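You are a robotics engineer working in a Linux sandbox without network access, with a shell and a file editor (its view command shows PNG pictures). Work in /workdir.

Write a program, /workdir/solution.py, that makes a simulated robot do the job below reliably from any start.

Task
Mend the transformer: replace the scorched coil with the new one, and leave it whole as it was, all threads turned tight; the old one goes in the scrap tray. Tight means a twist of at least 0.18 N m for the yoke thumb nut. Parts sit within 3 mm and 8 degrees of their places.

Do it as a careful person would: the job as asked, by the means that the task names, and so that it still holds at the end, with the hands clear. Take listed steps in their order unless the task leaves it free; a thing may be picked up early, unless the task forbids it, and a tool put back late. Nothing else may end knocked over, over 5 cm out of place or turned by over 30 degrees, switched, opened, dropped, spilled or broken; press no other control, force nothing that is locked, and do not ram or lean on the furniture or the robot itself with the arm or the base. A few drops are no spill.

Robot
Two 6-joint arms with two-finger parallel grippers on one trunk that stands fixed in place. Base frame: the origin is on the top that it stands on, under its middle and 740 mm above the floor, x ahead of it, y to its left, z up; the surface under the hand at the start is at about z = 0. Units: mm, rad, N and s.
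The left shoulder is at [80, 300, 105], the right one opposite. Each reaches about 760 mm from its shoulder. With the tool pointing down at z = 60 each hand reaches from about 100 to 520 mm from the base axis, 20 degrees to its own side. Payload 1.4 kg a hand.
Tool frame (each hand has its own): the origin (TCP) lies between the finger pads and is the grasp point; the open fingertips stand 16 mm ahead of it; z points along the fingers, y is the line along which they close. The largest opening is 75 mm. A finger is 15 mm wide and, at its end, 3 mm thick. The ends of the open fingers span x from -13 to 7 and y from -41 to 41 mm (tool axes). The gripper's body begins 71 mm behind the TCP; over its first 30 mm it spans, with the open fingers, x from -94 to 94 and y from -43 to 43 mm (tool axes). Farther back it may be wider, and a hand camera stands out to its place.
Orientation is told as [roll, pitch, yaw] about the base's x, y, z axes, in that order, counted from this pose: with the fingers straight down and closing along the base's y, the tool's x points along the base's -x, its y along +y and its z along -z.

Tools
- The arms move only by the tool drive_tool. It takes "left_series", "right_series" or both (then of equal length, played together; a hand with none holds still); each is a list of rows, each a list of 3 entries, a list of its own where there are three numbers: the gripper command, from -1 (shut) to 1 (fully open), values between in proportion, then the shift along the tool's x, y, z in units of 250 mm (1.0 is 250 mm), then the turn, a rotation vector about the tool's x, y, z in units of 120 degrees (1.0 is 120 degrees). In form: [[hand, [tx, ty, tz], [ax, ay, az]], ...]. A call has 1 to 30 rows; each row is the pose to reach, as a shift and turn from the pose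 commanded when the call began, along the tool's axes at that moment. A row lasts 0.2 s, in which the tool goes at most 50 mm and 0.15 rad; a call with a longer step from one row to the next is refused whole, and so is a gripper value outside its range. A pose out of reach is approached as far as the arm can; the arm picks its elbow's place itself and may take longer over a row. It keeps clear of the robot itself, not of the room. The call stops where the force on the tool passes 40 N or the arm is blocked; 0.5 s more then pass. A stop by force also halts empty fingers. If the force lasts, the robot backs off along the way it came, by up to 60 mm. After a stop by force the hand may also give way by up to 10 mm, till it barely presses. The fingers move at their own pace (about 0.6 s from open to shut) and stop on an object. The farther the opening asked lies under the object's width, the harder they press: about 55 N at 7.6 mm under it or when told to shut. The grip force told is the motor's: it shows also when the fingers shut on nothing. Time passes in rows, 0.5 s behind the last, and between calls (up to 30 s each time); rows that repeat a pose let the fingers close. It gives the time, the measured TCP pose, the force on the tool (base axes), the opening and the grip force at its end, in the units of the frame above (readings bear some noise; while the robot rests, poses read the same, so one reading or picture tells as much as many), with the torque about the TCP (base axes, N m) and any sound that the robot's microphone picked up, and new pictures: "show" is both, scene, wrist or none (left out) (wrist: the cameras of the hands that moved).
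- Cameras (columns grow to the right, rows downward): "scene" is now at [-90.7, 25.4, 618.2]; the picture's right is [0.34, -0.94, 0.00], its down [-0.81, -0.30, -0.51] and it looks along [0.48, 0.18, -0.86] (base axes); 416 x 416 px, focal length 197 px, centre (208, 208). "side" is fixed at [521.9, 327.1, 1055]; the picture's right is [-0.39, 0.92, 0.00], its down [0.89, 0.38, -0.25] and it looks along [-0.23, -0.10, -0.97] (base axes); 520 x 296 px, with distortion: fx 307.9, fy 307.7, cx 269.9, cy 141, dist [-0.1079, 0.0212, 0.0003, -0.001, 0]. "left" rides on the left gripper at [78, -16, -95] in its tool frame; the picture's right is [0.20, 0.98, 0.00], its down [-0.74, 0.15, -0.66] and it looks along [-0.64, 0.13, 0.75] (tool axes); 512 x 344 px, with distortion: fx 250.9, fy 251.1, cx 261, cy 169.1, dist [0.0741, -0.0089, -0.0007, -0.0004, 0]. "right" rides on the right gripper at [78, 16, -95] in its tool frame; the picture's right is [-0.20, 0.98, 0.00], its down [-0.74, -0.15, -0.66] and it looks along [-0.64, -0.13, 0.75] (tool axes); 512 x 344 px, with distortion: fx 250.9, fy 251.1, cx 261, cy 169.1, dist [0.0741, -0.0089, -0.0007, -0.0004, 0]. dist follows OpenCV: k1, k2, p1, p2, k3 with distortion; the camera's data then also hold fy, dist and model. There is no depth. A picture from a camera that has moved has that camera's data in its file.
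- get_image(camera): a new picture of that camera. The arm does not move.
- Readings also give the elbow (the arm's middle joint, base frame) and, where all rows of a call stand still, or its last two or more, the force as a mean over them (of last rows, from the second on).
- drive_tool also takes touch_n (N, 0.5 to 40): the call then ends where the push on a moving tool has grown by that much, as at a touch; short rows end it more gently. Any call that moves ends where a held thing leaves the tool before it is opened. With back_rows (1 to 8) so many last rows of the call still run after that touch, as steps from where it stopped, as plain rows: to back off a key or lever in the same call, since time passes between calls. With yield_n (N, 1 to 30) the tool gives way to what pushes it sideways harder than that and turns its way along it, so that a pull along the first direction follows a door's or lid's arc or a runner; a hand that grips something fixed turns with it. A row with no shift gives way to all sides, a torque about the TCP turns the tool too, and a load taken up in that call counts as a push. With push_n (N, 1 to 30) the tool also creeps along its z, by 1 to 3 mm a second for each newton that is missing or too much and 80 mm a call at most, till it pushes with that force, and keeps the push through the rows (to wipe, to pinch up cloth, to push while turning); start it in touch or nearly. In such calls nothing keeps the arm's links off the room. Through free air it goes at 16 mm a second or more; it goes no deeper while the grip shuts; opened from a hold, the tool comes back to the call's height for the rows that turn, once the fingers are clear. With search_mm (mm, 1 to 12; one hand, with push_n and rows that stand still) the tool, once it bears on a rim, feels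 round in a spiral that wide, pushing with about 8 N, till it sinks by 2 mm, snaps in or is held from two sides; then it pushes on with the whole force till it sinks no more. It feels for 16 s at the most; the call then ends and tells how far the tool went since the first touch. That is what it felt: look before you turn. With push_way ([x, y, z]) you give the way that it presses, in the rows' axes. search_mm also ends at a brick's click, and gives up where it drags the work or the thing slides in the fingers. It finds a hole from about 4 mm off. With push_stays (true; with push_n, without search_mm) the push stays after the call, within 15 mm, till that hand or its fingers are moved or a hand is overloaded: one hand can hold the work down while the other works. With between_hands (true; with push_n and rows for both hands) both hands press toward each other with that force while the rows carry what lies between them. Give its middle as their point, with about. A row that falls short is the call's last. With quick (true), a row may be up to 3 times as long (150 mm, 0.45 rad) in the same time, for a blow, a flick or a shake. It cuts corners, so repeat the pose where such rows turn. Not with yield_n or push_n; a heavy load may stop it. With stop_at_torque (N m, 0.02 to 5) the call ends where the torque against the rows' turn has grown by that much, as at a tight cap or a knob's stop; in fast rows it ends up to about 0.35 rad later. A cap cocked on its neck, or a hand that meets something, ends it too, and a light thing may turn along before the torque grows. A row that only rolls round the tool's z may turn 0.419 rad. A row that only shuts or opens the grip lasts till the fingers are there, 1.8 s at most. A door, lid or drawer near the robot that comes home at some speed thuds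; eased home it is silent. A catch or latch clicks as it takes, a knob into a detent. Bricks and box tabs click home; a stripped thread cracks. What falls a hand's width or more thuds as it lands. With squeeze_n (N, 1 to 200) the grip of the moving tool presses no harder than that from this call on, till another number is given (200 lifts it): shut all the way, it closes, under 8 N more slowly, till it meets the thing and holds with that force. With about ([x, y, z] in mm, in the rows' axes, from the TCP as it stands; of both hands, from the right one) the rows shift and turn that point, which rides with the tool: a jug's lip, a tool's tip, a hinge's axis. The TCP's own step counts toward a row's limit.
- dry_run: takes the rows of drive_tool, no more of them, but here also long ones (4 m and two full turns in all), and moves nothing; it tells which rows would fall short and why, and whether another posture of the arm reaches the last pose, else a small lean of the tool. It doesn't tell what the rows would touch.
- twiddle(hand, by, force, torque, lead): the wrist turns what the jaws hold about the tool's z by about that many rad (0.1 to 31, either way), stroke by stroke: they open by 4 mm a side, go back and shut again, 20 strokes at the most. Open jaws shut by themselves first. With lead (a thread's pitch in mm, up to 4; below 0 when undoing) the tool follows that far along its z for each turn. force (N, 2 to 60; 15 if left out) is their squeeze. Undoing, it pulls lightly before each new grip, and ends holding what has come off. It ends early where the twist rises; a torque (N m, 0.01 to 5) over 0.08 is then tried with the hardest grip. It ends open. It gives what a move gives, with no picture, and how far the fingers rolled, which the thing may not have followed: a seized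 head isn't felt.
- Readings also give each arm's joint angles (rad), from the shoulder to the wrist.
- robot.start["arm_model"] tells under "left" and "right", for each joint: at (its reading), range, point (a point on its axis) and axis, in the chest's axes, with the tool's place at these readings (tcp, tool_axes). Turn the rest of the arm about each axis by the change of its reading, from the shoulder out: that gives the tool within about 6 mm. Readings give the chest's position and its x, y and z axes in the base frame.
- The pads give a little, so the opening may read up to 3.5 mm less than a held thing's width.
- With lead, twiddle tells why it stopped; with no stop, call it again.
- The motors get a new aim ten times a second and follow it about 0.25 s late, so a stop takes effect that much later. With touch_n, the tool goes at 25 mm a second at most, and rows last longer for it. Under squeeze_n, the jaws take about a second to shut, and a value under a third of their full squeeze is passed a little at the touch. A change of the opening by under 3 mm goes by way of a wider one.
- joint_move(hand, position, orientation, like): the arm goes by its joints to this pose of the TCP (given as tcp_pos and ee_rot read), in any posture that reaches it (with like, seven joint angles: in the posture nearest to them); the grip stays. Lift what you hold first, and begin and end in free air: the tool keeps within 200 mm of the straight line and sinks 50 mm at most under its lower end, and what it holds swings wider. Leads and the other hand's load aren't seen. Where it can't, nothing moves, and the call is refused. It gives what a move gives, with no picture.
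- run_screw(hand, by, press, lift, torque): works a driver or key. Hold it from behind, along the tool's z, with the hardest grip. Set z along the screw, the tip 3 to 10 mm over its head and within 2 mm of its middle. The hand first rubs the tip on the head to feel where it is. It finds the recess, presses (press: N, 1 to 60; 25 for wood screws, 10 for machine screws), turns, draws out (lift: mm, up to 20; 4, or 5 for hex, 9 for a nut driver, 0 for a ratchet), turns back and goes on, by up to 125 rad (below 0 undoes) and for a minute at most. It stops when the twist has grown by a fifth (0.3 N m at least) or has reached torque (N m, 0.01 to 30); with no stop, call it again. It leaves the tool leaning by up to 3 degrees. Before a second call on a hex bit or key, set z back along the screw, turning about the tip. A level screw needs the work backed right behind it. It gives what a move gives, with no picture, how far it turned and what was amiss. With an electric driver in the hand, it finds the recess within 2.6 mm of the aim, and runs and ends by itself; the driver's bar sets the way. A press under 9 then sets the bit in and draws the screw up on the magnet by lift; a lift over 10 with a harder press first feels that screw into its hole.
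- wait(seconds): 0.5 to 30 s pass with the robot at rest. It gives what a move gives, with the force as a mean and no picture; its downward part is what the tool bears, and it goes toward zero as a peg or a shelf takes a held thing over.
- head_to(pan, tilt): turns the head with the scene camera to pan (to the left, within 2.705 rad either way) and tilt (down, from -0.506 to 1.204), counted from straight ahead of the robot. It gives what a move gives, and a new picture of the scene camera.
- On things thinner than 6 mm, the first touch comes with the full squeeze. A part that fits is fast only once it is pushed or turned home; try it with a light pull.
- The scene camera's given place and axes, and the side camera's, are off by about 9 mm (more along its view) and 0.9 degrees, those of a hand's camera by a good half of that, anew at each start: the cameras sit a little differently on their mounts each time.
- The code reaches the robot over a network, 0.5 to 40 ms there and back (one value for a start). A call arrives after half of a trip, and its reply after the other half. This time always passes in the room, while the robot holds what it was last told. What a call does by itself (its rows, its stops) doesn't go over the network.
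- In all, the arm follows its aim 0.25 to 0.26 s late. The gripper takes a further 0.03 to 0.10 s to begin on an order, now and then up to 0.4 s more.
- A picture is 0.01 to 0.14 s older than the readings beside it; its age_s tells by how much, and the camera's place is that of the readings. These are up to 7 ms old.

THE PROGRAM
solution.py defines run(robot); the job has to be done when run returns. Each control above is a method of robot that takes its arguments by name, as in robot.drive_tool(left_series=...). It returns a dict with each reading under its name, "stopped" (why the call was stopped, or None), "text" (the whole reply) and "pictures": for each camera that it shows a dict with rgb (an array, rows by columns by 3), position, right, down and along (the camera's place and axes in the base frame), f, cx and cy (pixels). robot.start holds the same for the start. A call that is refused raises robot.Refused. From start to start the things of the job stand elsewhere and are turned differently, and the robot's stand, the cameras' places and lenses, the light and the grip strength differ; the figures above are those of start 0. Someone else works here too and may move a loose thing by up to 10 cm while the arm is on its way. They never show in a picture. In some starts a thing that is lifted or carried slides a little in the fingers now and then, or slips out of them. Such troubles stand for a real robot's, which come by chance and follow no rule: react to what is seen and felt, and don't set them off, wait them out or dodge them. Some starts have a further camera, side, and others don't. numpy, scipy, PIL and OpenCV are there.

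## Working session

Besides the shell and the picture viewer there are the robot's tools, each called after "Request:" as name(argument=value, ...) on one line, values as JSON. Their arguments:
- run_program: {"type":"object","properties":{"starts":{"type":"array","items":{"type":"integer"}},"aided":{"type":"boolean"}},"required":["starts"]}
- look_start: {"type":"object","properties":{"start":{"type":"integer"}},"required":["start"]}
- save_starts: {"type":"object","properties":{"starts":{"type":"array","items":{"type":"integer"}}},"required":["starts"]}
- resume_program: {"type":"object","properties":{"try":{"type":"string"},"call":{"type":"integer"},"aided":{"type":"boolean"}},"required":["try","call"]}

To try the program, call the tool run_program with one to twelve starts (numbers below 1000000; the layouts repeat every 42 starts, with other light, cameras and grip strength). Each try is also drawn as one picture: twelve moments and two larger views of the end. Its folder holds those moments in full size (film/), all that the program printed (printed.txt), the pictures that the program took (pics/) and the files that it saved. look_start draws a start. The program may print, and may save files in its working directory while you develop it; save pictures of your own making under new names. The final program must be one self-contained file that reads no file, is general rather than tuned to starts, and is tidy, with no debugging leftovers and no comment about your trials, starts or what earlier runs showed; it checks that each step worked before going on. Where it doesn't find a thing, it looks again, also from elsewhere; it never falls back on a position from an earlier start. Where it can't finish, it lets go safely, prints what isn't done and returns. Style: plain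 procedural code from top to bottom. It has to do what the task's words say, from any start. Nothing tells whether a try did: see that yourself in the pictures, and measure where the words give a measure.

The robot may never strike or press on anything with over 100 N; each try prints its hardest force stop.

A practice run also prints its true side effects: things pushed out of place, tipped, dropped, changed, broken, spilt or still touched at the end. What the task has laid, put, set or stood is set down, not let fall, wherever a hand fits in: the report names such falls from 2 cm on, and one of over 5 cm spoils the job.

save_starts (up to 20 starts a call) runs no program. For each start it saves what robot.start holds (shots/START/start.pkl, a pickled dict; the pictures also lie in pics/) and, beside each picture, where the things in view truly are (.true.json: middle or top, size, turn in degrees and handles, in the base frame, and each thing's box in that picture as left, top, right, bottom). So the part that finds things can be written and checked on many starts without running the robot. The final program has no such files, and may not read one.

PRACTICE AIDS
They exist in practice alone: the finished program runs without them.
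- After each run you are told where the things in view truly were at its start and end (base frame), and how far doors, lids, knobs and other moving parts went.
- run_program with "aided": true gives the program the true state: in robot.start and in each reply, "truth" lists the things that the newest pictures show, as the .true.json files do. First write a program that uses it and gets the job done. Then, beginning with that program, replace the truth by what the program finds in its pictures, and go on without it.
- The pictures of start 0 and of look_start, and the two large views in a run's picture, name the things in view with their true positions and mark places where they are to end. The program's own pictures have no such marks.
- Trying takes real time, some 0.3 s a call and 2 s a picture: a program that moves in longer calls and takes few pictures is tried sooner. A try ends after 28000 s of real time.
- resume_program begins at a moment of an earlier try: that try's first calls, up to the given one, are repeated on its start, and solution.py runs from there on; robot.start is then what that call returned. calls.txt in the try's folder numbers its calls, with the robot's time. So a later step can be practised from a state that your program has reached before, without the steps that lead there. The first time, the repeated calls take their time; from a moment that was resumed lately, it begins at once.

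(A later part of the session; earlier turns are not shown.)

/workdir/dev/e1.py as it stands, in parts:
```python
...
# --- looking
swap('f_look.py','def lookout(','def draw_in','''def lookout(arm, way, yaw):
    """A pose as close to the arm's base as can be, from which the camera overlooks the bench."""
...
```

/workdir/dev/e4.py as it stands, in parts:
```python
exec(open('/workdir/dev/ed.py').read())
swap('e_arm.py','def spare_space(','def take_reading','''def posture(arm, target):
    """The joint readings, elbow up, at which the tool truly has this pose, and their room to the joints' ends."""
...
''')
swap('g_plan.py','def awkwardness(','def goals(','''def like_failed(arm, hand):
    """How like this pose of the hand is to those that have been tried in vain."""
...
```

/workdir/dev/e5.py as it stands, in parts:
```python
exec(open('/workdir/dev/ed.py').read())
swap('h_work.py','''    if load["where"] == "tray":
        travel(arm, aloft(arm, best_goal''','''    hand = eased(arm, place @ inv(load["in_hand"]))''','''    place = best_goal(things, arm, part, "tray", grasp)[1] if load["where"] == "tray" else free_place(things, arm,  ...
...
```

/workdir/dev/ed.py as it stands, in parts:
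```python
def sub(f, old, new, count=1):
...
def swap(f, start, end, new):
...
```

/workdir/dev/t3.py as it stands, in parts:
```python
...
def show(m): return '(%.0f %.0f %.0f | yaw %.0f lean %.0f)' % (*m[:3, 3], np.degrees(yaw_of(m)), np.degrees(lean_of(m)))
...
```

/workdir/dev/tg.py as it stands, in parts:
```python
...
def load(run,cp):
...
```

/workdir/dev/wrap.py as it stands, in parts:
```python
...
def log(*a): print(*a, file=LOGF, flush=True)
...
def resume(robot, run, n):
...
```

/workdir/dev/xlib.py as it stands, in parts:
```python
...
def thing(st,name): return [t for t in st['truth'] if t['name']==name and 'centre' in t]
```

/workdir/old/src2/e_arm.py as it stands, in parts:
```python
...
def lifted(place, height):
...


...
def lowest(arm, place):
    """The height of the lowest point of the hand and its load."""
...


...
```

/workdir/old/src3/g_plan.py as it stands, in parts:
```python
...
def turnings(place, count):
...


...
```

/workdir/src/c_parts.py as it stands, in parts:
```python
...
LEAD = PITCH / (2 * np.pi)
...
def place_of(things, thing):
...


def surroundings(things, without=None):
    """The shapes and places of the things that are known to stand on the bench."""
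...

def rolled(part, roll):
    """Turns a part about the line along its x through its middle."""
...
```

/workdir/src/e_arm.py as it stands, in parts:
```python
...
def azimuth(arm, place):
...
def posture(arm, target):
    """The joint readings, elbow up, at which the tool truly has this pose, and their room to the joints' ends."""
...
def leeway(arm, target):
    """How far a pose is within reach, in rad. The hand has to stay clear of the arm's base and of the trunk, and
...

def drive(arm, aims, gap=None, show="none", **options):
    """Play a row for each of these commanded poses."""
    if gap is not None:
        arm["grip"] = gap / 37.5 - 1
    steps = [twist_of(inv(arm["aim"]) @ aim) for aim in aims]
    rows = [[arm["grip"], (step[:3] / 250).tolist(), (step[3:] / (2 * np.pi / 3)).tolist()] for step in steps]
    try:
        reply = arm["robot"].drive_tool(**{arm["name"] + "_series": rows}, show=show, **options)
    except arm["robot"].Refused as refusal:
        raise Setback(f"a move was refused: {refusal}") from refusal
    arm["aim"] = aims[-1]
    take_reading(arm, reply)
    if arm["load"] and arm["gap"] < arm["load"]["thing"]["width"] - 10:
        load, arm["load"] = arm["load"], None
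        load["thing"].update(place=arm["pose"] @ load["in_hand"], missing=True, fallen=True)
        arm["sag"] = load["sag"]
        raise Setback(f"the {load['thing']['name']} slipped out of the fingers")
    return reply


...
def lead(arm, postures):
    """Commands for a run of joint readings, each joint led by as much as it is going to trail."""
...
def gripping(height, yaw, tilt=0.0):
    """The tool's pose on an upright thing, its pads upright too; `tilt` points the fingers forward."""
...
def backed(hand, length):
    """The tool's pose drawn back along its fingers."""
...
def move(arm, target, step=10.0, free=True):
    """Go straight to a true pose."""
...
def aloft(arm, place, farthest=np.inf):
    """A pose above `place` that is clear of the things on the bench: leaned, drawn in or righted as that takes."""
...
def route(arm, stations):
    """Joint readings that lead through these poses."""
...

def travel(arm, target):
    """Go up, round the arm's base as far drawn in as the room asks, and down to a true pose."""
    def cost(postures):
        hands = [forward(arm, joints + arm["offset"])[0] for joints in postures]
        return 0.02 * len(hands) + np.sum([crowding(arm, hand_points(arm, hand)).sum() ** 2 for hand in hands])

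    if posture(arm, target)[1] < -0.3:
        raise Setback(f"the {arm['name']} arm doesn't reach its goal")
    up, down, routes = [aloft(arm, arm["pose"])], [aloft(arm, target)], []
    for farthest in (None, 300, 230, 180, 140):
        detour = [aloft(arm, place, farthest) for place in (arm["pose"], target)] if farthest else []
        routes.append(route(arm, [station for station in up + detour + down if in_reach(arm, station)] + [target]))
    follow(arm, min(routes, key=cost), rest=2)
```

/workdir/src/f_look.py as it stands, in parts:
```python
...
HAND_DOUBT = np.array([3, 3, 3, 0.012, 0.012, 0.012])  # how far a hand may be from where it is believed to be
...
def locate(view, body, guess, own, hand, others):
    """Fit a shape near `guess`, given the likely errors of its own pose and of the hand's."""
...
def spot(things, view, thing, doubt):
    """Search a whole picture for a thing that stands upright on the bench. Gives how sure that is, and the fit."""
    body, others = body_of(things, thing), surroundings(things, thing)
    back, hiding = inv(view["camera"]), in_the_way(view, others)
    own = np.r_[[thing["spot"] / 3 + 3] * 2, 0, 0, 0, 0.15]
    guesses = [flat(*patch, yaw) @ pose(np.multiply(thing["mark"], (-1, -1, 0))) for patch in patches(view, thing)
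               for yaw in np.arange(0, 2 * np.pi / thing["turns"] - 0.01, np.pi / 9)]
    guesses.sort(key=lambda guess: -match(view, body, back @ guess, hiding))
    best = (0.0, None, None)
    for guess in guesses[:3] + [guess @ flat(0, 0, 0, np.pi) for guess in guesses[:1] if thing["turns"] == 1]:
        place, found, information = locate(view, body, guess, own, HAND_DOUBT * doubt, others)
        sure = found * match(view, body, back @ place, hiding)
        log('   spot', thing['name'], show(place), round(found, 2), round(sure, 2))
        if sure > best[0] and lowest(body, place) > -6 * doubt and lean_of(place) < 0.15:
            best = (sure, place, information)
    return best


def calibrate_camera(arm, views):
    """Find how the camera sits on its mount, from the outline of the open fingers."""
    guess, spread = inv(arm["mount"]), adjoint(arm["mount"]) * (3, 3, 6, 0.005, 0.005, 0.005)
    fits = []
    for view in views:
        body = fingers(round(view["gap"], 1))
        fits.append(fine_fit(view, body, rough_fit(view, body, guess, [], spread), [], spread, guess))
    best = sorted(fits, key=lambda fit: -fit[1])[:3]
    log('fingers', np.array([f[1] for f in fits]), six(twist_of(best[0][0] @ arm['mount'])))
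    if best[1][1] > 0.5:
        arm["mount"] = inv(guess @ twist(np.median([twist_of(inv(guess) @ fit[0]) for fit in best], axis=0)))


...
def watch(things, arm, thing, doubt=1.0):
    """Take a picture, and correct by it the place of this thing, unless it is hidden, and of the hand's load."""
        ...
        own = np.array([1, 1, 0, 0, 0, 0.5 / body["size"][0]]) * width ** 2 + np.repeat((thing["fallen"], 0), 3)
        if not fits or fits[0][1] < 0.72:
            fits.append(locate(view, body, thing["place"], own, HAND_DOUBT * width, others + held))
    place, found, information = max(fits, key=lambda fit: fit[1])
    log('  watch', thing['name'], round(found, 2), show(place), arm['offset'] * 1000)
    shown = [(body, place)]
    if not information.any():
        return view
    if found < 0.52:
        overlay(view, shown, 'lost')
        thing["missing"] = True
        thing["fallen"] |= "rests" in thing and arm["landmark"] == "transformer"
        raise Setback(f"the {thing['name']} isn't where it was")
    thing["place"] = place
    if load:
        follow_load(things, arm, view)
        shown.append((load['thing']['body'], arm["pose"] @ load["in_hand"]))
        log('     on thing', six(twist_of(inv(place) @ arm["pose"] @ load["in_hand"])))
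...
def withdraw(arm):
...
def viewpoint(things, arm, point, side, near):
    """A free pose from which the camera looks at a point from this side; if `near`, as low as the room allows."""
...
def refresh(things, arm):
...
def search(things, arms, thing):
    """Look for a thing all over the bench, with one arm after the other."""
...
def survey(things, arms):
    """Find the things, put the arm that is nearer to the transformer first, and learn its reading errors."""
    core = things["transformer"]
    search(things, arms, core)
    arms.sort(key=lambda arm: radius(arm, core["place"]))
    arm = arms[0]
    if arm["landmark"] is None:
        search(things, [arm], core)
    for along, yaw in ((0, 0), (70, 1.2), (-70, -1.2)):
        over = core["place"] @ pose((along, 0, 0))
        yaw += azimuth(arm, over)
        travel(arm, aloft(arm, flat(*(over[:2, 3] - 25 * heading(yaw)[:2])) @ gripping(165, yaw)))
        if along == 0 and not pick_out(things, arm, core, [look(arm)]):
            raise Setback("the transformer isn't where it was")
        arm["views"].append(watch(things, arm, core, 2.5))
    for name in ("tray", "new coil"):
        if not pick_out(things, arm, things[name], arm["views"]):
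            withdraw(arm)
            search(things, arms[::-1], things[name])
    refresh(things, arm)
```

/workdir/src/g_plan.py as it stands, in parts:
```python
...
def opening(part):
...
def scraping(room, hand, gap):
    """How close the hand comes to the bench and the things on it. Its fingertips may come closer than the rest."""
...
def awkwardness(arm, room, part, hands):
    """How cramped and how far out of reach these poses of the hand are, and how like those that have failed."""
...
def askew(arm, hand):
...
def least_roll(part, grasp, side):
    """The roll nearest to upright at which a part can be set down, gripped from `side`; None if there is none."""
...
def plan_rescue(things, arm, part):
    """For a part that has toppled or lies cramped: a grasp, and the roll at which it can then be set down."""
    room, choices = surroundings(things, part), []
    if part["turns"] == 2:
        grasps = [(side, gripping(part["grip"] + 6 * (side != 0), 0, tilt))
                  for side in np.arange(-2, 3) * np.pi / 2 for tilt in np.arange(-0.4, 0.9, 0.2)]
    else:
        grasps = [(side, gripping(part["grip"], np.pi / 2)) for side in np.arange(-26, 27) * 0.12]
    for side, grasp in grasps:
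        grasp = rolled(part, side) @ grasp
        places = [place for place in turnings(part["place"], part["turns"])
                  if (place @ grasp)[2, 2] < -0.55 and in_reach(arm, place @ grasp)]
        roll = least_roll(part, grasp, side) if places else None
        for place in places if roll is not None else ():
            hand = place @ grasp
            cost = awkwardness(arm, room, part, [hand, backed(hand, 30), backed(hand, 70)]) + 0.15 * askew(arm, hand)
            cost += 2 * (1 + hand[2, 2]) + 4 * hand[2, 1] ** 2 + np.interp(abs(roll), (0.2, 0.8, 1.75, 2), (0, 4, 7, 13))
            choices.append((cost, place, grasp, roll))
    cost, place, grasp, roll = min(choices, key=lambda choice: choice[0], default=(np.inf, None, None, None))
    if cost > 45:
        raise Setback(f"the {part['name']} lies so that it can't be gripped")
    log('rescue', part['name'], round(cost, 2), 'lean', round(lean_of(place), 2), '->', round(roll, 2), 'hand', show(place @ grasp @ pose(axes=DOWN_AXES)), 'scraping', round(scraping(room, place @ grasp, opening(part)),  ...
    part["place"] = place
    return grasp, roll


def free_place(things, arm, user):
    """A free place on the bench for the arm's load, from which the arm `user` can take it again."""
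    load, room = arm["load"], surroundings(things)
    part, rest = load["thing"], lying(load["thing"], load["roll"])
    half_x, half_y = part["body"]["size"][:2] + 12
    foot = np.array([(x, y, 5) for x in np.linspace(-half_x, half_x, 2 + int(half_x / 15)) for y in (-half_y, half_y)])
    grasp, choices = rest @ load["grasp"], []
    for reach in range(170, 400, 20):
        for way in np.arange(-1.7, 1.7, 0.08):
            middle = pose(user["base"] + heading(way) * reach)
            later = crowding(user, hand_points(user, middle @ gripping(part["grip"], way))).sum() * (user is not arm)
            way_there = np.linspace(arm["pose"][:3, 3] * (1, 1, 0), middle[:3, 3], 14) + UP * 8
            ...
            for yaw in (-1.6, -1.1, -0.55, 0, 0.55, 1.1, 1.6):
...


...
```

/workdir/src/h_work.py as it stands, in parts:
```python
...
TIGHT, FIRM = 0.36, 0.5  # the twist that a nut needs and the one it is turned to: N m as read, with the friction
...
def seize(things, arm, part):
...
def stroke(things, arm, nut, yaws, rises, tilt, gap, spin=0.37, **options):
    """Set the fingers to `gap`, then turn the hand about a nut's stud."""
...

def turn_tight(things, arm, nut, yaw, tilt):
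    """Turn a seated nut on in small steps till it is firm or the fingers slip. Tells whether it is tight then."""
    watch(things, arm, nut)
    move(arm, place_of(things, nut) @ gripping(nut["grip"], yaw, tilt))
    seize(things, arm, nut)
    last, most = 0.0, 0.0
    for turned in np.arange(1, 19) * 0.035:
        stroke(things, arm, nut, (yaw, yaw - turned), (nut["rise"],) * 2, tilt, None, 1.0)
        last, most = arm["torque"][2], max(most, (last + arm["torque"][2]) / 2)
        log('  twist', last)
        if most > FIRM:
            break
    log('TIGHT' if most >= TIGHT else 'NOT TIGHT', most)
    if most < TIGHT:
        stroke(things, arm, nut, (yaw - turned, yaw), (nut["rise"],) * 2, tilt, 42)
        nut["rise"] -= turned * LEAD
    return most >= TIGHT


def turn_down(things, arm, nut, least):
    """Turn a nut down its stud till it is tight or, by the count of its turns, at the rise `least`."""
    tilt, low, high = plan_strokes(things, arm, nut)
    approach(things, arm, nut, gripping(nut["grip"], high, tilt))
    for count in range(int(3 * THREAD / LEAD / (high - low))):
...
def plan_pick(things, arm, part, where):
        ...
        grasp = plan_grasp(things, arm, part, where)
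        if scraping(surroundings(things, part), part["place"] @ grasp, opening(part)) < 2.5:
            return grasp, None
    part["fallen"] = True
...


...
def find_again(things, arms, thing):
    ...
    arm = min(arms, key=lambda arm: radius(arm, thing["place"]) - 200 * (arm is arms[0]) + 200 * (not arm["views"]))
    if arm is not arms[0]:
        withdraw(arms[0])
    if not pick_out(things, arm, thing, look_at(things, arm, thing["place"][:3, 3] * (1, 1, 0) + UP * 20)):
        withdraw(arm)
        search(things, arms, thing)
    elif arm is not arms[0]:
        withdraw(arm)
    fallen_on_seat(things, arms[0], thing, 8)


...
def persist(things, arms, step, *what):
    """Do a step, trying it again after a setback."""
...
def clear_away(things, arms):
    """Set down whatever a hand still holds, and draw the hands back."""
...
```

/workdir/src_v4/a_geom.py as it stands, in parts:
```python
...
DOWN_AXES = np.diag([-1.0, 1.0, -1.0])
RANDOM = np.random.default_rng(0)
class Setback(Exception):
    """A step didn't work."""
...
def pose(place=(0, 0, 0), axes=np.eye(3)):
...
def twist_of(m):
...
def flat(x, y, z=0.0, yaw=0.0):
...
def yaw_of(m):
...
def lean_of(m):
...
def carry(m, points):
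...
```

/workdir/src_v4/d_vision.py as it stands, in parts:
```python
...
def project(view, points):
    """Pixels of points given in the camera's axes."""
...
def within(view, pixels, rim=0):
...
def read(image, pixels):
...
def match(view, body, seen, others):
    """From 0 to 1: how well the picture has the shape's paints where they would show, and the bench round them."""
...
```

```bash
cd /workdir && sed -n 238,276p runs/036_start116/log.txt | cut -c1-230; ls runs/036_start116/*.jpg | sed -n 25,50p | xargs -n1 basename | tr '\n' ' '
```

```text
STEP bring ('old coil', 'tray')
grasp old coil tray 0.49 yaw 0.0 tilt 0.0
#127 drive_tool left 30 {'show': 'none'} t 296.3 p [248.4, 26.7, 161.3] [0.077, -0.026, -2.194] F [-0.9, 2.4, -2.5] T [-0.06, -0.02, 0.03] gap 71.8 0.0 []
#128 drive_tool left 2 {'show': 'none'} t 297.3 p [248.4, 26.6, 161.4] [0.077, -0.026, -2.194] F [-0.7, 2.4, -2.6] T [0.0, -0.02, 0.04] gap 71.8 0.2 []
#129 drive_tool left 1 {'show': 'wrist'} t 298.0 p [248.4, 26.6, 161.4] [0.077, -0.026, -2.194] F [-2.0, 3.0, -2.0] T [-0.02, 0.0, 0.03] gap 71.8 0.0 []
  watch transformer 1.0 (260.2 71.1 0.5 | yaw -126.4 lean 0.6) [ -0.22  -1.68  22.57  49.01 -22.35  -7.08]
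#130 drive_tool left 7 {'show': 'none'} t 300.3 p [249.3, 26.7, 107.6] [0.072, -0.023, -2.201] F [-0.2, -1.8, 1.4] T [0.04, 0.03, 0.07] gap 71.8 0.0 []
#131 drive_tool left 1 {'show': 'wrist'} t 301.0 p [249.5, 26.8, 107.6] [0.07, -0.023, -2.201] F [0.2, -1.3, 0.3] T [0.03, 0.0, 0.03] gap 71.8 0.0 []
  watch transformer 0.98 (260.5 72.9 0.5 | yaw -126.1 lean 0.6) [ -0.44  -1.44  23.08  49.19 -21.79  -6.61]
#132 drive_tool left 5 {'show': 'none'} t 302.9 p [248.7, 27.5, 76.1] [0.068, -0.022, -2.197] F [-0.4, -0.4, 1.6] T [0.03, -0.02, -0.04] gap 71.8 0.0 []
#133 drive_tool left 1 {'show': 'wrist'} t 303.6 p [248.7, 27.6, 76.1] [0.068, -0.022, -2.197] F [-0.4, -0.6, 1.6] T [0.04, -0.04, -0.05] gap 71.8 0.0 []
  watch transformer 0.96 (260.2 73.4 0.6 | yaw -126.1 lean 0.6) [ -0.15  -0.5   22.6   48.91 -21.4   -6.76]
#134 drive_tool left 3 {'show': 'none'} t 305.1 p [248.7, 27.5, 75.3] [0.07, -0.023, -2.196] F [0.3, -1.9, 0.9] T [0.02, 0.02, -0.01] gap 71.8 0.1 []
#135 drive_tool left 1 {'show': 'none'} t 306.5 p [248.7, 27.8, 75.1] [0.07, -0.023, -2.194] F [0.4, -1.8, 2.1] T [0.09, 0.05, -0.03] gap 49.7 58.3 []
#136 drive_tool left 13 {'show': 'none'} t 309.7 p [249.0, 29.3, 127.1] [0.056, -0.016, -2.197] F [1.1, 0.0, -4.5] T [-0.01, -0.09, 0.0] gap 49.7 58.0 []
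#137 drive_tool left 30 {'show': 'none'} t 316.5 p [313.4, 166.6, 170.9] [-0.017, -0.057, 0.225] F [2.2, -0.4, -1.5] T [-0.02, 0.01, -0.01] gap 49.7 58.1 []
#138 drive_tool left 20 {'show': 'none'} t 321.0 p [411.5, 245.0, 173.0] [-0.06, -0.026, 1.569] F [-4.4, 1.7, -5.3] T [-0.02, -0.05, 0.0] gap 49.7 58.1 []
#139 drive_tool left 1 {'show': 'wrist'} t 321.8 p [411.5, 244.9, 173.0] [-0.06, -0.026, 1.569] F [-4.0, 1.1, -4.9] T [-0.03, -0.07, -0.04] gap 49.7 58.0 []
  watch tray 0.87 (431.5 214.1 40.6 | yaw 88.4 lean 2.7) [  0.11   0.82  21.75  48.65 -20.93  -7.34]
  load 0.69 slid [0.2 -0.0 -0.3 | -0.1 0.2 -0.1]
     on thing [23.3 34.7 93.8 | 2.5 -2.3 1.1]
#140 drive_tool left 6 {'show': 'none'} t 323.9 p [437.5, 220.3, 140.9] [-0.061, -0.021, 1.553] F [0.8, 0.1, -0.1] T [-0.01, 0.0, 0.0] gap 49.7 57.9 []
#141 drive_tool left 5 {'show': 'none'} t 325.5 p [438.2, 219.3, 102.3] [-0.058, -0.023, 1.55] F [2.7, 0.4, -1.4] T [0.02, -0.01, -0.02] gap 49.7 57.7 []
#142 drive_tool left 6 {'show': 'none'} t 327.2 p [439.4, 219.1, 79.8] [-0.068, -0.021, 1.552] F [4.3, -0.2, -0.4] T [0.04, 0.04, 0.01] gap 49.7 57.9 []
#143 drive_tool left 3 {'show': 'none'} t 328.4 p [439.5, 219.0, 79.5] [-0.073, -0.021, 1.548] F [2.6, 0.8, 1.8] T [0.01, 0.07, 0.02] gap 49.7 57.9 []
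#144 drive_tool left 3 {'show': 'none'} t 329.5 p [439.5, 218.9, 78.9] [-0.073, -0.021, 1.55] F [1.0, -0.1, 2.8] T [0.0, 0.16, -0.02] gap 49.7 58.0 []
set down old coil (421.1 216.9 37.9 | yaw 88.4 lean 0.2) -6.7
#145 drive_tool left 1 {'show': 'none'} t 330.2 p [439.7, 220.9, 79.2] [-0.074, -0.021, 1.551] F [4.5, -0.9, 2.1] T [0.01, 0.15, 0.02] gap 49.7 57.8 []
#146 drive_tool left 1 {'show': 'none'} t 331.2 p [439.3, 219.7, 79.1] [-0.074, -0.021, 1.551] F [1.0, -0.1, 0.4] T [0.01, -0.01, -0.01] gap 67.7 0.0 []
#147 drive_tool left 5 {'show': 'none'} t 332.7 p [437.7, 221.1, 109.5] [-0.065, -0.021, 1.553] F [0.1, -0.4, -1.2] T [0.01, 0.0, 0.03] gap 67.7 0.1 []
#148 drive_tool left 1 {'show': 'wrist'} t 333.4 p [437.7, 221.0, 109.5] [-0.065, -0.021, 1.552] F [-0.5, -1.3, -2.1] T [0.03, -0.04, 0.0] gap 67.7 0.1 []
  watch old coil 0.35 (417.8 220.1 41.0 | yaw 86.2 lean 0.2) [  0.11   0.82  21.75  48.65 -20.93  -7.34]
SETBACK the old coil isn't where it was
#149 drive_tool left 1 {'show': 'none'} t 334.6 p [438.1, 221.3, 109.0] [-0.066, -0.021, 1.553] F [2.3, 0.2, 0.3] T [0.02, 0.0, 0.01] gap 67.7 0.0 []
#150 drive_tool left 1 {'show': 'none'} t 335.6 p [438.1, 221.1, 108.7] [-0.066, -0.021, 1.553] F [2.5, -0.2, 0.9] T [0.01, 0.04, 0.01] gap 74.6 0.2 []
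#151 drive_tool left 7 {'show': 'none'} t 337.5 p [437.0, 221.9, 159.8] [-0.07, -0.021, 1.553] F [-3.9, 0.1, -1.7] T [0.01, -0.03, 0.01] gap 74.6 0.1 []
STEP bring ('old coil', 'tray')
#152 drive_tool left 17 {'show': 'none'} t 341.6 p [387.8, 219.3, 167.9] [0.003, -0.081, -0.047] F [-2.3, 1.1, -1.6] T [0.02, -0.05, 0.04] gap 74.6 0.0 []
#153 drive_tool left 1 {'show': 'wrist'} t 342.3 p [387.9, 219.2, 167.9] [0.003, -0.081, -0.047] F [-3.1, 1.3, -1.7] T [-0.02, -0.07, 0.02] gap 74.6 0.0 []
o_126_watch.jpg o_129_watch.jpg o_131_watch.jpg o_133_watch.jpg o_139_watch.jpg o_148_lost.jpg o_163_fall0.jpg o_163_fall1.jpg o_163_fall2.jpg o_175_fall0.jpg o_175_fall1.jpg o_175_fall2.jpg o_175_fall3.jpg o_175_fall4.jpg o_188_fall0.jpg o_188_fall1.jpg o_188_fall2.jpg o_188_fall3.jpg o_188_fall4.jpg o_205_fall0.jpg o_205_fall1.jpg o_205_fall2.jpg o_217_fall0.jpg o_217_fall1.jpg o_217_fall2.jpg o_217_fall3.jpg 
```

View /workdir/runs/036_start116/o_139_watch.jpg

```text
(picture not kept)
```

```bash
cd /workdir && sed -n 1,95p runs/036_start116/log.txt | grep -n "tray" | cut -c1-200; python3 - <<'E'
import pickle
L=pickle.load(open('/workdir/runs/036_start116/log.pkl','rb'))
for name in ('scrap tray','scorched coil'):
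  last=None
  for l in L:
    for t in l['r'].get('truth',[]):
        if t['name']==name and 'centre' in t:
            s=(t['centre'],t['yaw'],t.get('tilt'))
            if s!=last: print(name,l['n'],s); last=s
E
```

```text
53:   spot tray (422.1 285.6 -1.4 | yaw 88.9 lean 1.0) 0.46 0.39
54:   spot tray (422.4 277.9 -0.3 | yaw 88.9 lean 0.6) 0.54 0.46
55:   spot tray (440.5 260.4 -4.1 | yaw 179.0 lean 0.6) 0.81 0.74
56:   spot tray (441.2 257.4 -3.1 | yaw 1.8 lean 0.8) 0.48 0.0
57:   spot tray (443.4 260.5 -5.3 | yaw -0.4 lean 0.7) 0.94 0.0
58:   spot tray (420.3 240.9 4.2 | yaw 89.0 lean 0.9) 0.56 0.0
59:   spot tray (443.0 259.9 -4.5 | yaw -0.6 lean 0.9) 0.94 0.82
60:   spot tray (442.5 259.9 -4.3 | yaw 179.3 lean 0.9) 0.95 0.83
61:   spot tray (443.2 259.8 -4.6 | yaw -0.5 lean 0.8) 0.94 0.82
62:   spot tray (445.2 259.9 -3.1 | yaw -0.3 lean 0.6) 0.86 0.8
63:   spot tray (406.2 237.8 20.1 | yaw 89.2 lean 2.5) 0.97 0.9
64:   spot tray (406.1 238.1 20.2 | yaw 89.5 lean 2.5) 0.97 0.9
65:   spot tray (182.2 -440.3 15.8 | yaw 161.9 lean 1.5) 0.29 0.0
66:   spot tray (164.5 -456.1 28.3 | yaw 90.1 lean 2.4) 0.41 0.0
67:   spot tray (204.0 -429.8 18.3 | yaw 137.3 lean 1.7) 0.29 0.0
68:   spot tray (440.3 261.0 -4.2 | yaw -0.7 lean 0.8) 0.9 0.0
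69:   spot tray (440.3 261.0 -4.2 | yaw -0.7 lean 0.7) 0.91 0.0
70:   spot tray (409.9 268.4 27.5 | yaw 88.0 lean 3.5) 0.66 0.0
71:   spot tray (454.1 263.5 -10.4 | yaw 9.0 lean 1.8) 0.83 0.0
72:   spot tray (484.8 272.8 5.2 | yaw 119.3 lean 1.0) 0.49 0.0
73:   spot tray (454.1 269.5 -8.5 | yaw 2.0 lean 1.6) 1.0 0.0
74:   spot tray (191.7 -436.1 17.2 | yaw 31.2 lean 1.6) 0.59 0.0
75:   spot tray (188.8 -444.8 14.5 | yaw 145.0 lean 1.4) 0.35 0.0
76:   spot tray (131.9 -421.0 8.4 | yaw 158.0 lean 0.7) 0.2 0.0
77:pick out tray left [0.74 0.   0.83 0.9  0.   0.   0.   0.  ] (406.2 237.8 20.1 | yaw 89.2 lean 2.5)
scrap tray 1 ([451.0, 263.0, 20.0], -180.0, 0)
scorched coil 1 ([256.0, 43.0, 55.0], -126.0, 0)
scorched coil 135 ([255.0, 44.0, 55.0], -126.0, 0)
scorched coil 136 ([255.0, 44.0, 107.0], -126.0, 1)
scorched coil 137 ([313.0, 172.0, 155.0], 13.0, 1)
scorched coil 138 ([411.0, 247.0, 156.0], 90.0, 1)
scorched coil 140 ([437.0, 223.0, 124.0], 89.0, 1)
scorched coil 141 ([437.0, 223.0, 84.0], 89.0, 1)
scorched coil 142 ([438.0, 223.0, 62.0], 89.0, 0)
scorched coil 143 ([439.0, 222.0, 62.0], 89.0, 1)
scorched coil 146 ([437.0, 255.0, 29.0], 18.0, 90)
```

```bash
cd /workdir && awk '/STEP tighten/{f=1} f' runs/036_start116/log.txt | grep "twist\|TIGHT\|rise\|STEP" | tr '\n' ' ' | sed 's/  twist//g'; echo; echo; awk '/STEP screw_on/{f=1} f' runs/036_start93/log.txt | grep "twist\|TIGHT\|rise\|STEP\|on seat" | tr '\n' ' ' | sed 's/  twist//g'; echo; python3 - <<'E'
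import pickle
for s in (93,116,95):
  L=pickle.load(open('/workdir/runs/036_start%d/log.pkl'%s,'rb'))
  for l in (L[0],L[-1]):
    for t in l['r'].get('truth',[]):
        if ('yoke' in t['name'] or 'coil' in t['name']) and 'centre' in t: print(s,l['n'],t['name'],t['centre'],t['yaw'],t.get('tilt'),t['foot_top_z'])
E
```

```text
STEP tighten ('second nut',)   rise -0.13  0.22  0.27  0.3  0.33  0.34  0.34  0.46  0.45  0.44  0.63 TIGHT 0.535 STEP tighten ('first nut',)   rise -0.08  0.2  0.23  0.25  0.27  0.21  0.32  0.28  0.31  0.26  0.33  0.24  0.32  0.33  0.33  0.38  0.34  0.44  0.35 TIGHT 0.395 

STEP screw_on ('first nut',)   on seat first nut 0.93 [-0.7 0.2 5.7 | 0.1 -0.2 -0.0]   rise 5.41   rise 4.82   rise 4.23   rise 3.65   on seat first nut 0.95 [0.3 0.6 3.1 | -0.1 0.0 -0.0]   rise 3.06   rise 2.47   rise 1.88   rise 1.29   on seat first nut 0.97 [0.2 0.6 0.7 | -0.0 -0.0 0.0]   rise 1.13   on seat first nut 0.97 [-0.3 -0.2 0.6 | 0.0 -0.0 -0.0]  0.16  0.35  0.36  0.35  0.39  0.46  0.5  0.62 TIGHT 0.56 STEP screw_on ('second nut',)   on seat second nut 0.97 [0.2 -0.9 5.4 | 0.0 -0.1 0.0]   rise 5.41   rise 4.82   rise 4.24   rise 3.65   on seat second nut 1.0 [-0.0 0.3 3.3 | 0.0 -0.0 -0.0]   rise 3.06   rise 2.47   rise 1.88   rise 1.3   on seat second nut 0.97 [0.0 0.0 1.2 | 0.1 -0.1 -0.0]   rise 0.71   rise 0.12 STEP tighten ('second nut',)   rise -0.3   on seat second nut 0.9 [-0.3 0.5 -1.4 | -0.2 -0.1 -0.0]  0.23  0.33  0.35  0.32  0.32  0.46  0.42  0.41  0.45  0.45  0.49  0.47  0.51  0.54 TIGHT 0.525 STEP tighten ('first nut',)   rise 1.12   on seat first nut 0.95 [-0.2 -0.1 0.8 | 0.0 -0.0 0.0]  0.23  0.36  0.65 TIGHT 0.505 
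93 1 red transformer coil [339.0, 106.0, 55.0] -159.0 0 [33.0, 77.0]
93 1 new coil [132.0, -49.0, 22.0] -148.0 0 [0.0, 44.0]
93 1 core yoke [302.0, 92.0, 91.0] -159.0 0 [79.0, 103.0]
93 1 yoke thumb nut [384.0, 123.0, 111.0] -159.0 0 [103.0, 119.0]
93 1 yoke thumb nut [220.0, 61.0, 111.0] -159.0 0 [103.0, 119.0]
93 1 scorched coil [266.0, 78.0, 55.0] -159.0 0 [33.0, 77.0]
93 373 red transformer coil [339.0, 106.0, 55.0] -159.0 0 [33.0, 77.0]
93 373 new coil [266.0, 78.0, 55.0] 110.0 0 [33.0, 77.0]
93 373 core yoke [303.0, 92.0, 91.0] -160.0 0 [79.0, 104.0]
93 373 yoke thumb nut [384.0, 123.0, 111.0] -109.0 0 [103.0, 119.0]
93 373 yoke thumb nut [220.0, 61.0, 112.0] -56.0 0 [104.0, 120.0]
93 373 scorched coil [424.0, 283.0, 26.0] -159.0 0 [4.0, 48.0]
116 1 red transformer coil [301.0, 107.0, 55.0] -126.0 0 [33.0, 77.0]
116 1 new coil [164.0, -100.0, 22.0] 51.0 0 [0.0, 44.0]
116 1 core yoke [279.0, 75.0, 91.0] -126.0 0 [79.0, 103.0]
116 1 yoke thumb nut [330.0, 146.0, 111.0] -126.0 0 [103.0, 119.0]
116 1 yoke thumb nut [227.0, 4.0, 111.0] -126.0 0 [103.0, 119.0]
116 1 scorched coil [256.0, 43.0, 55.0] -126.0 0 [33.0, 77.0]
116 481 red transformer coil [301.0, 107.0, 55.0] -126.0 0 [33.0, 77.0]
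116 481 new coil [256.0, 44.0, 55.0] -126.0 0 [33.0, 77.0]
116 481 core yoke [278.0, 74.0, 91.0] -125.0 0 [79.0, 103.0]
116 481 yoke thumb nut [330.0, 146.0, 111.0] -116.0 0 [103.0, 119.0]
116 481 yoke thumb nut [227.0, 4.0, 111.0] -112.0 0 [103.0, 119.0]
116 481 scorched coil [437.0, 255.0, 29.0] 18.0 90 [4.0, 54.0]
95 1 red transformer coil [352.0, -200.0, 55.0] -25.0 0 [33.0, 77.0]
95 1 new coil [577.0, -428.0, 22.0] -70.0 0 [0.0, 44.0]
95 1 core yoke [388.0, -216.0, 91.0] -25.0 0 [79.0, 103.0]
95 1 yoke thumb nut [308.0, -179.0, 111.0] -25.0 0 [103.0, 119.0]
95 1 yoke thumb nut [468.0, -253.0, 111.0] -25.0 0 [103.0, 119.0]
95 1 scorched coil [423.0, -232.0, 55.0] -25.0 0 [33.0, 77.0]
95 439 red transformer coil [352.0, -200.0, 55.0] -25.0 0 [33.0, 77.0]
95 439 new coil [423.0, -233.0, 55.0] -25.0 0 [33.0, 77.0]
95 439 core yoke [388.0, -217.0, 91.0] -25.0 0 [79.0, 103.0]
95 439 yoke thumb nut [308.0, -179.0, 111.0] -1.0 0 [103.0, 119.0]
95 439 yoke thumb nut [468.0, -253.0, 111.0] 154.0 0 [103.0, 119.0]
95 439 scorched coil [189.0, -47.0, 26.0] -34.0 0 [4.0, 48.0]
```

```bash
cd /workdir && for d in runs/02[0-9]_* runs/03*; do [ -f $d/log.txt ] && grep -H "TIGHT" $d/log.txt | awk '{print $1,$2,$3}' | sed 's/runs.//; s/.log.txt//' ; done | awk '{v=$NF; if (v<0.5) print}' ; echo; cat runs/02[0-9]_*/log.txt runs/03*/log.txt | grep -c TIGHT; awk '/STEP tighten \(.first/{f=1} f' runs/036_start116/log.txt | cut -c1-200 | head -60
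```

```text
020_start3:TIGHT [0. 0.24
020_start3:TIGHT [0. 0.2
020_start7:TIGHT [0. 0.22
020_start7:TIGHT [0. 0.24
023_start7:TIGHT [0. 0.08
024_start7:TIGHT [0. 0.19
024_start7:TIGHT [0. 0.16
035_start76:TIGHT 0.445 
036_start116:TIGHT 0.395 

44
STEP tighten ('first nut',)
strokes [ 0.   -0.76  2.94] radius 333
#441 drive_tool left 10 {'show': 'none'} t 1031.9 p [221.4, -11.4, 159.7] [-0.07, -0.016, 0.759] F [-0.8, 2.9, -2.2] T [-0.03, 0.02, -0.04] gap 47.8 0.1 []
#442 drive_tool left 1 {'show': 'wrist'} t 1032.7 p [221.4, -11.4, 159.7] [-0.07, -0.016, 0.759] F [-1.5, 2.6, -2.9] T [-0.05, 0.01, -0.06] gap 47.8 0.0 []
  watch transformer 0.96 (260.2 72.5 1.7 | yaw -126.1 lean 0.2) [ -2.32  -5.26  23.47  50.23 -25.61  -7.14]
#443 drive_tool left 3 {'show': 'none'} t 1034.3 p [222.2, -11.6, 148.5] [-0.07, -0.017, 0.745] F [1.6, -2.7, 1.3] T [0.02, 0.01, 0.03] gap 47.8 0.1 []
#444 drive_tool left 1 {'show': 'wrist'} t 1035.1 p [222.2, -11.6, 148.5] [-0.07, -0.017, 0.745] F [-0.1, -2.0, 1.9] T [0.02, 0.01, 0.05] gap 47.8 0.1 []
  watch transformer 0.96 (260.8 72.7 1.6 | yaw -126.1 lean 0.1) [ -2.72  -5.07  24.21  49.96 -25.85  -7.19]
#445 drive_tool left 3 {'show': 'none'} t 1036.7 p [222.4, -12.0, 128.8] [-0.068, -0.021, 0.751] F [1.6, -2.9, 0.9] T [0.02, 0.03, -0.03] gap 47.8 0.1 []
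#446 drive_tool left 1 {'show': 'wrist'} t 1037.5 p [222.4, -12.0, 128.7] [-0.068, -0.021, 0.751] F [1.5, -2.3, 1.1] T [0.02, 0.06, -0.02] gap 47.8 0.1 []
  watch transformer 0.94 (259.9 73.3 1.7 | yaw -126.1 lean 0.3) [ -2.67  -4.46  24.47  49.79 -26.07  -7.  ]
#447 drive_tool left 3 {'show': 'none'} t 1039.1 p [221.4, -11.4, 129.2] [-0.072, -0.019, 0.751] F [1.8, -2.7, 1.5] T [0.04, -0.03, -0.05] gap 47.8 0.0 []
#448 drive_tool left 29 {'show': 'none', 'quick': True, 'stop_at_torque': 0.25} t 1044.0 p [220.4, -12.5, 126.4] [-0.011, -0.07, -0.525] F [1.5, 0.0, -0.1] T [-0.52, 0.02, -0.16] gap 24.5 59.0 ['stopp
  rise -0.08
#449 drive_tool left 1 {'show': 'none'} t 1044.7 p [220.9, -12.0, 126.4] [-0.01, -0.068, -0.525] F [0.9, -0.2, 0.4] T [-0.27, 0.08, 0.0] gap 24.5 57.7 []
#450 drive_tool left 1 {'show': 'wrist'} t 1045.4 p [220.9, -12.0, 126.4] [-0.01, -0.068, -0.525] F [0.0, -1.0, 0.1] T [-0.23, 0.07, -0.02] gap 24.5 58.1 []
  watch transformer 0.97 (260.6 73.3 0.7 | yaw -125.8 lean 0.4) [ -2.93  -3.99  24.69  49.34 -26.27  -7.35]
  on seat first nut 1.0 [0.5 -0.1 0.4 | 0.3 0.1 -0.0]
#451 drive_tool left 5 {'show': 'none', 'quick': True} t 1047.7 p [221.4, -8.7, 129.0] [-0.08, -0.012, 0.763] F [1.7, -4.5, 2.0] T [0.08, 0.01, -0.05] gap 42.5 0.1 []
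#452 drive_tool left 1 {'show': 'wrist'} t 1048.5 p [221.8, -8.9, 128.9] [-0.082, -0.012, 0.763] F [1.3, -2.6, 1.2] T [0.0, 0.02, -0.01] gap 42.5 0.0 []
  watch transformer 0.96 (260.7 73.8 1.2 | yaw -125.7 lean 0.1) [ -2.44  -3.21  24.16  49.42 -26.29  -7.39]
#453 drive_tool left 3 {'show': 'none'} t 1050.1 p [220.4, -9.0, 130.6] [-0.077, -0.016, 0.756] F [-1.2, 1.0, -1.1] T [0.0, 0.01, 0.04] gap 42.5 0.0 []
#454 drive_tool left 1 {'show': 'none'} t 1051.0 p [221.1, -10.4, 130.6] [-0.08, -0.017, 0.752] F [-2.2, 3.6, -0.1] T [-0.33, -0.11, 0.03] gap 24.7 57.9 []
#455 drive_tool left 2 {'show': 'none', 'quick': True} t 1052.0 p [222.6, -9.4, 130.5] [-0.075, -0.019, 0.744] F [-2.5, 4.1, -1.0] T [-0.26, -0.08, 0.2] gap 24.7 57.8 []
  twist 0.2
#456 drive_tool left 2 {'show': 'none', 'quick': True} t 1052.9 p [222.4, -9.9, 130.5] [-0.077, -0.021, 0.714] F [-3.0, 2.5, -0.2] T [0.02, 0.12, 0.23] gap 24.7 57.7 []
  twist 0.23
#457 drive_tool left 2 {'show': 'none', 'quick': True} t 1053.8 p [222.5, -9.7, 130.4] [-0.077, -0.023, 0.691] F [-2.1, 0.9, -0.1] T [0.46, 0.25, 0.25] gap 24.7 58.4 []
  twist 0.25
#458 drive_tool left 2 {'show': 'none', 'quick': True} t 1054.8 p [222.5, -9.9, 130.4] [-0.077, -0.024, 0.646] F [-0.6, -0.8, 0.6] T [0.1, 0.12, 0.27] gap 24.7 58.2 []
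  twist 0.27
#459 drive_tool left 2 {'show': 'none', 'quick': True} t 1055.7 p [221.9, -10.2, 130.1] [-0.072, -0.028, 0.608] F [-2.8, 2.4, -0.6] T [-0.19, -0.11, 0.21] gap 24.7 58.2 []
  twist 0.21
#460 drive_tool left 2 {'show': 'none', 'quick': True} t 1056.8 p [223.0, -9.8, 129.9] [-0.072, -0.03, 0.571] F [-5.6, 4.2, -0.2] T [-0.38, -0.44, 0.32] gap 24.7 58.2 []
  twist 0.32
#461 drive_tool left 2 {'show': 'none', 'quick': True} t 1057.7 p [222.2, -10.1, 130.1] [-0.072, -0.031, 0.543] F [-2.1, 1.3, -0.5] T [0.39, 0.19, 0.28] gap 24.7 57.6 []
  twist 0.28
#462 drive_tool left 2 {'show': 'none', 'quick': True} t 1058.6 p [221.8, -10.3, 129.8] [-0.068, -0.033, 0.503] F [-2.6, 2.6, -0.1] T [-0.16, -0.08, 0.31] gap 24.7 58.3 []
  twist 0.31
#463 drive_tool left 2 {'show': 'none', 'quick': True} t 1059.6 p [222.1, -10.3, 129.9] [-0.068, -0.035, 0.476] F [-2.1, 1.4, 0.4] T [0.37, 0.13, 0.26] gap 24.7 57.5 []
  twist 0.26
#464 drive_tool left 2 {'show': 'none', 'quick': True} t 1060.5 p [221.6, -10.8, 129.6] [-0.068, -0.039, 0.444] F [-1.4, 2.0, 0.1] T [-0.11, -0.03, 0.33] gap 24.7 57.9 []
  twist 0.33
#465 drive_tool left 2 {'show': 'none', 'quick': True} t 1061.4 p [222.1, -10.3, 129.5] [-0.066, -0.039, 0.41] F [-3.1, 2.3, -0.4] T [0.34, 0.09, 0.24] gap 24.7 58.1 []
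  twist 0.24
#466 drive_tool left 2 {'show': 'none', 'quick': True} t 1062.4 p [221.5, -10.9, 129.3] [-0.065, -0.04, 0.373] F [-2.9, 2.8, -0.1] T [-0.09, -0.06, 0.32] gap 24.7 57.9 []
  twist 0.32
#467 drive_tool left 2 {'show': 'none', 'quick': True} t 1063.3 p [221.5, -10.9, 129.3] [-0.063, -0.042, 0.342] F [-1.9, 3.0, -0.3] T [0.33, 0.0, 0.33] gap 24.7 57.7 []
  twist 0.33
#468 drive_tool left 2 {'show': 'none', 'quick': True} t 1064.3 p [221.5, -10.9, 129.3] [-0.063, -0.043, 0.311] F [-1.9, 1.0, -0.1] T [0.31, 0.08, 0.33] gap 24.7 58.0 []
  twist 0.33
#469 drive_tool left 2 {'show': 'none', 'quick': True} t 1065.2 p [221.4, -11.0, 129.1] [-0.061, -0.045, 0.274] F [-3.8, 4.5, -0.1] T [-0.04, -0.08, 0.38] gap 24.7 57.9 []
  twist 0.38
#470 drive_tool left 2 {'show': 'none', 'quick': True} t 1066.1 p [221.4, -11.0, 129.1] [-0.061, -0.047, 0.241] F [-2.7, 2.3, -0.1] T [0.27, 0.04, 0.34] gap 24.7 58.4 []
  twist 0.34
#471 drive_tool left 2 {'show': 'none', 'quick': True} t 1067.2 p [221.4, -11.1, 128.9] [-0.058, -0.047, 0.203] F [-1.9, -0.2, -0.2] T [0.09, -0.01, 0.44] gap 24.7 57.5 []
  twist 0.44
#472 drive_tool left 2 {'show': 'none', 'quick': True} t 1068.1 p [221.4, -11.2, 128.8] [-0.058, -0.049, 0.175] F [-1.8, 2.8, 0.0] T [0.39, 0.06, 0.35] gap 24.7 58.2 []
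  twist 0.35
TIGHT 0.395
```

```bash
cd /workdir && cp -r src src_v5 && cat > dev/e40.py <<'E'
exec(open('/workdir/dev/ed.py').read())
swap('f_look.py', '    best = (0.0, None, None)\n    for guess in guesses[:3]', '\n\n\ndef calibrate_camera', '''    guesses = guesses[:3] + [guess @ flat(0, 0, 0, np.pi) for guess in guesses[:1] if thing["turns"] == 1]
    best = (0.0, None, None)
    for guess in guesses + [flat(*last[:2, 3], 0, yaw_of(last)) for last in [thing["place"]] if last is not None]:
        place, found, information = locate(view, body, guess, own, HAND_DOUBT * doubt, others)
        shown = within(view, project(view, carry(back @ place, body["edges"][:, :3]))).mean()
        sure = found * match(view, body, back @ place, hiding) * (1 + shown) / 2
        log('   spot', thing['name'], show(place), round(found, 2), round(sure, 2))
        if sure > best[0] and abs(lowest(body, place)) < 6 * doubt and lean_of(place) < 0.15:
            best = (sure, place, information)
    return best''')
sub('f_look.py', '        yaw += azimuth(arm, over)\n', '        yaw += azimuth(arm, over) + RANDOM.uniform(-0.25, 0.25)\n')
sub('f_look.py', '    if found < 0.52:\n', '    if found < 0.52 or place[2, 3] > 25 and not thing["fallen"]:\n')
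swap('e_arm.py', 'def drive(arm, aims', '    except arm["robot"].Refused', '''def series(arm, aims):
    """A row for each of these commanded poses, as the argument that the robot takes."""
    steps = [twist_of(inv(arm["aim"]) @ aim) for aim in aims]
    return {arm["name"] + "_series": [[arm["grip"], (step[:3] / 250).tolist(), (step[3:] / (2 * np.pi / 3)).tolist()]
                                      for step in steps]}


def drive(arm, aims, gap=None, show="none", **options):
    """Play a row for each of these commanded poses."""
    if gap is not None:
        arm["grip"] = gap / 37.5 - 1
    try:
        reply = arm["robot"].drive_tool(**series(arm, aims), show=show, **options)
''')
sub('e_arm.py', 'def travel(arm, target):', '''def admitted(arm, above, target):
    """Whether the robot, which keeps clear of itself by a wide margin, lets the tool come to a pose from `above`."""
    if min(leeway(arm, above), leeway(arm, target)) > 0.08:
        return True
    postures = route(arm, [aloft(arm, arm["pose"]), aloft(arm, above), above, target])
    aims = lead(arm, postures[::-1 - len(postures) // 30][::-1])
    try:
        text = arm["robot"].dry_run(**series(arm, aims))["text"]
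        log('   dry', show(target @ pose(axes=DOWN_AXES)), text[:150])
        return "fall short" not in text
    except arm["robot"].Refused:
        return False


def travel(arm, target):''')
swap('g_plan.py', '        grasps = [(side, gripping(part["grip"], np.pi / 2))', '\n\n\ndef free_place', '''        grasps = [(side, gripping(part["grip"] + shallow, np.pi / 2))
                  for side in np.arange(-26, 27) * 0.12 for shallow in ((0,) if "thread" in part else (0, 9))]
    for side, upright in grasps:
        grasp = rolled(part, side) @ upright
        places = [place for place in turnings(part["place"], part["turns"])
                  if (place @ grasp)[2, 2] < -0.55 and posture(arm, place @ grasp)[1] > 0.03]
        roll = least_roll(part, grasp, side) if places else None
        for place in places if roll is not None else ():
            hand = place @ grasp
            cost = awkwardness(arm, room, part, [hand, backed(hand, 30), backed(hand, 70)]) + 0.15 * askew(arm, hand)
            cost += 2 * (1 + hand[2, 2]) + 4 * hand[2, 1] ** 2 + np.interp(abs(roll), (0.2, 0.8, 1.75, 2), (0, 4, 7, 13))
            choices.append((cost + (part["turns"] == 4) * (upright[2, 3] - part["grip"]) / 4, place, grasp, roll))
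    for cost, place, grasp, roll in sorted(choices, key=lambda choice: choice[0])[:60]:
        if cost < 45 and admitted(arm, backed(place @ grasp, 70), place @ grasp):
            log('rescue', part['name'], round(cost, 2), 'lean', round(lean_of(place), 2), '->', round(roll, 2), 'hand', show(place @ grasp @ pose(axes=DOWN_AXES)), 'scraping', round(scraping(room, place @ grasp, opening(part)), 2))
            part["place"] = place
            return grasp, roll
    part["missing"] = True
    raise Setback(f"the {part['name']} lies so that it can't be gripped")''')
sub('h_work.py', '''        if scraping(surroundings(things, part), part["place"] @ grasp, opening(part)) < 2.5:
''', '''        hand = part["place"] @ grasp
        if scraping(surroundings(things, part), hand, opening(part)) < 2.5 and admitted(arm, lifted(hand, 35), hand):
''')
sub('h_work.py', '''    if arm is not arms[0]:
        withdraw(arms[0])
        if arm["landmark"] != part["name"]:
            search(things, [arm], part)
    refresh(things, arm)
''', '''    if arm is not arms[0]:
        withdraw(arms[0])
        if arm["landmark"] != part["name"]:
            search(things, [arm], part)
        travel(arm, viewpoint(things, arm, part["place"][:3, 3], 0, False))
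        watch(things, arm, part, 2.5)
    refresh(things, arm)
''')
swap('h_work.py', 'def turn_tight(', '\n\n\ndef turn_down', '''def turn_tight(things, arm, nut, yaw, tilt):
    """Turn a seated nut on in small steps till it is firm, or till three grips have only got it tight.
    Tells whether it is tight."""
    for _ in range(3):
        watch(things, arm, nut)
        move(arm, place_of(things, nut) @ gripping(nut["grip"], yaw, tilt))
        seize(things, arm, nut)
        last, most = 0.0, 0.0
        for turned in np.arange(1, 19) * 0.035:
            stroke(things, arm, nut, (yaw, yaw - turned), (nut["rise"],) * 2, tilt, None, 1.0)
            last, most = arm["torque"][2], max(most, (last + arm["torque"][2]) / 2)
            log('  twist', last)
            if most > FIRM:
                log('TIGHT', most)
                return True
        log('TIGHT (not firm)' if most >= TIGHT else 'NOT TIGHT', most)
        stroke(things, arm, nut, (yaw - turned, yaw), (nut["rise"],) * 2, tilt, 42)
        if most < TIGHT:
            nut["rise"] -= turned * LEAD
            return False
    return True''')
E
python3 dev/e40.py && cat > dev/x21.py <<'E'
def main(robot):
    things, arms, k = resume(robot, '036_start63', 157)
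    persist(things, arms, bring, 'new coil', 'transformer')
    clear_away(things, arms)
E
./mk.sh dev/x21.py
```

```text
(no output)
```

Request:
resume_program(try="036_start63", call=157, aided=true)

```text
start 63: the program ran to its end; ended at 602 s after 119 calls; force stops 0; side effects: none; picture: runs/038_start63/film.png
truly, at the start (base frame, mm): transformer core middle [263.0, 160.0, 57.0], turned -91.0 degrees; red transformer coil middle [264.0, 199.0, 55.0], turned -91.0 degrees; new coil middle [17.0, -113.0, 22.0], turned -16.0 degrees; core yoke middle [263.0, 160.0, 91.0], turned -91.0 degrees; yoke thumb nut middle [264.0, 248.0, 111.0], turned -91.0 degrees; yoke thumb nut middle [262.0, 72.0, 111.0], turned -91.0 degrees; scorched coil middle [263.0, 121.0, 55.0], turned -91.0 degrees; scrap tray top [377.0, 351.0, 4.0], turned -140.0 degrees; scrap tray middle [377.0, 351.0, 20.0], turned -140.0 degrees; leaflet middle [426.0, -32.0, 133.0], turned -138.0 degrees
truly, at the end (base frame, mm): transformer core middle [263.0, 160.0, 57.0], turned -91.0 degrees; red transformer coil middle [264.0, 199.0, 55.0], turned -91.0 degrees; new coil middle [263.0, 121.0, 55.0], turned -91.0 degrees; core yoke middle [270.0, 509.0, 12.0], turned -167.0 degrees; yoke thumb nut middle [124.0, 80.0, 8.0], turned -53.0 degrees; marker pen middle [120.0, -417.0, 9.0], turned -155.0 degrees; scrap tray middle [377.0, 351.0, 20.0], turned -140.0 degrees; leaflet middle [428.0, -37.0, 133.0], turned -137.0 degrees
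```

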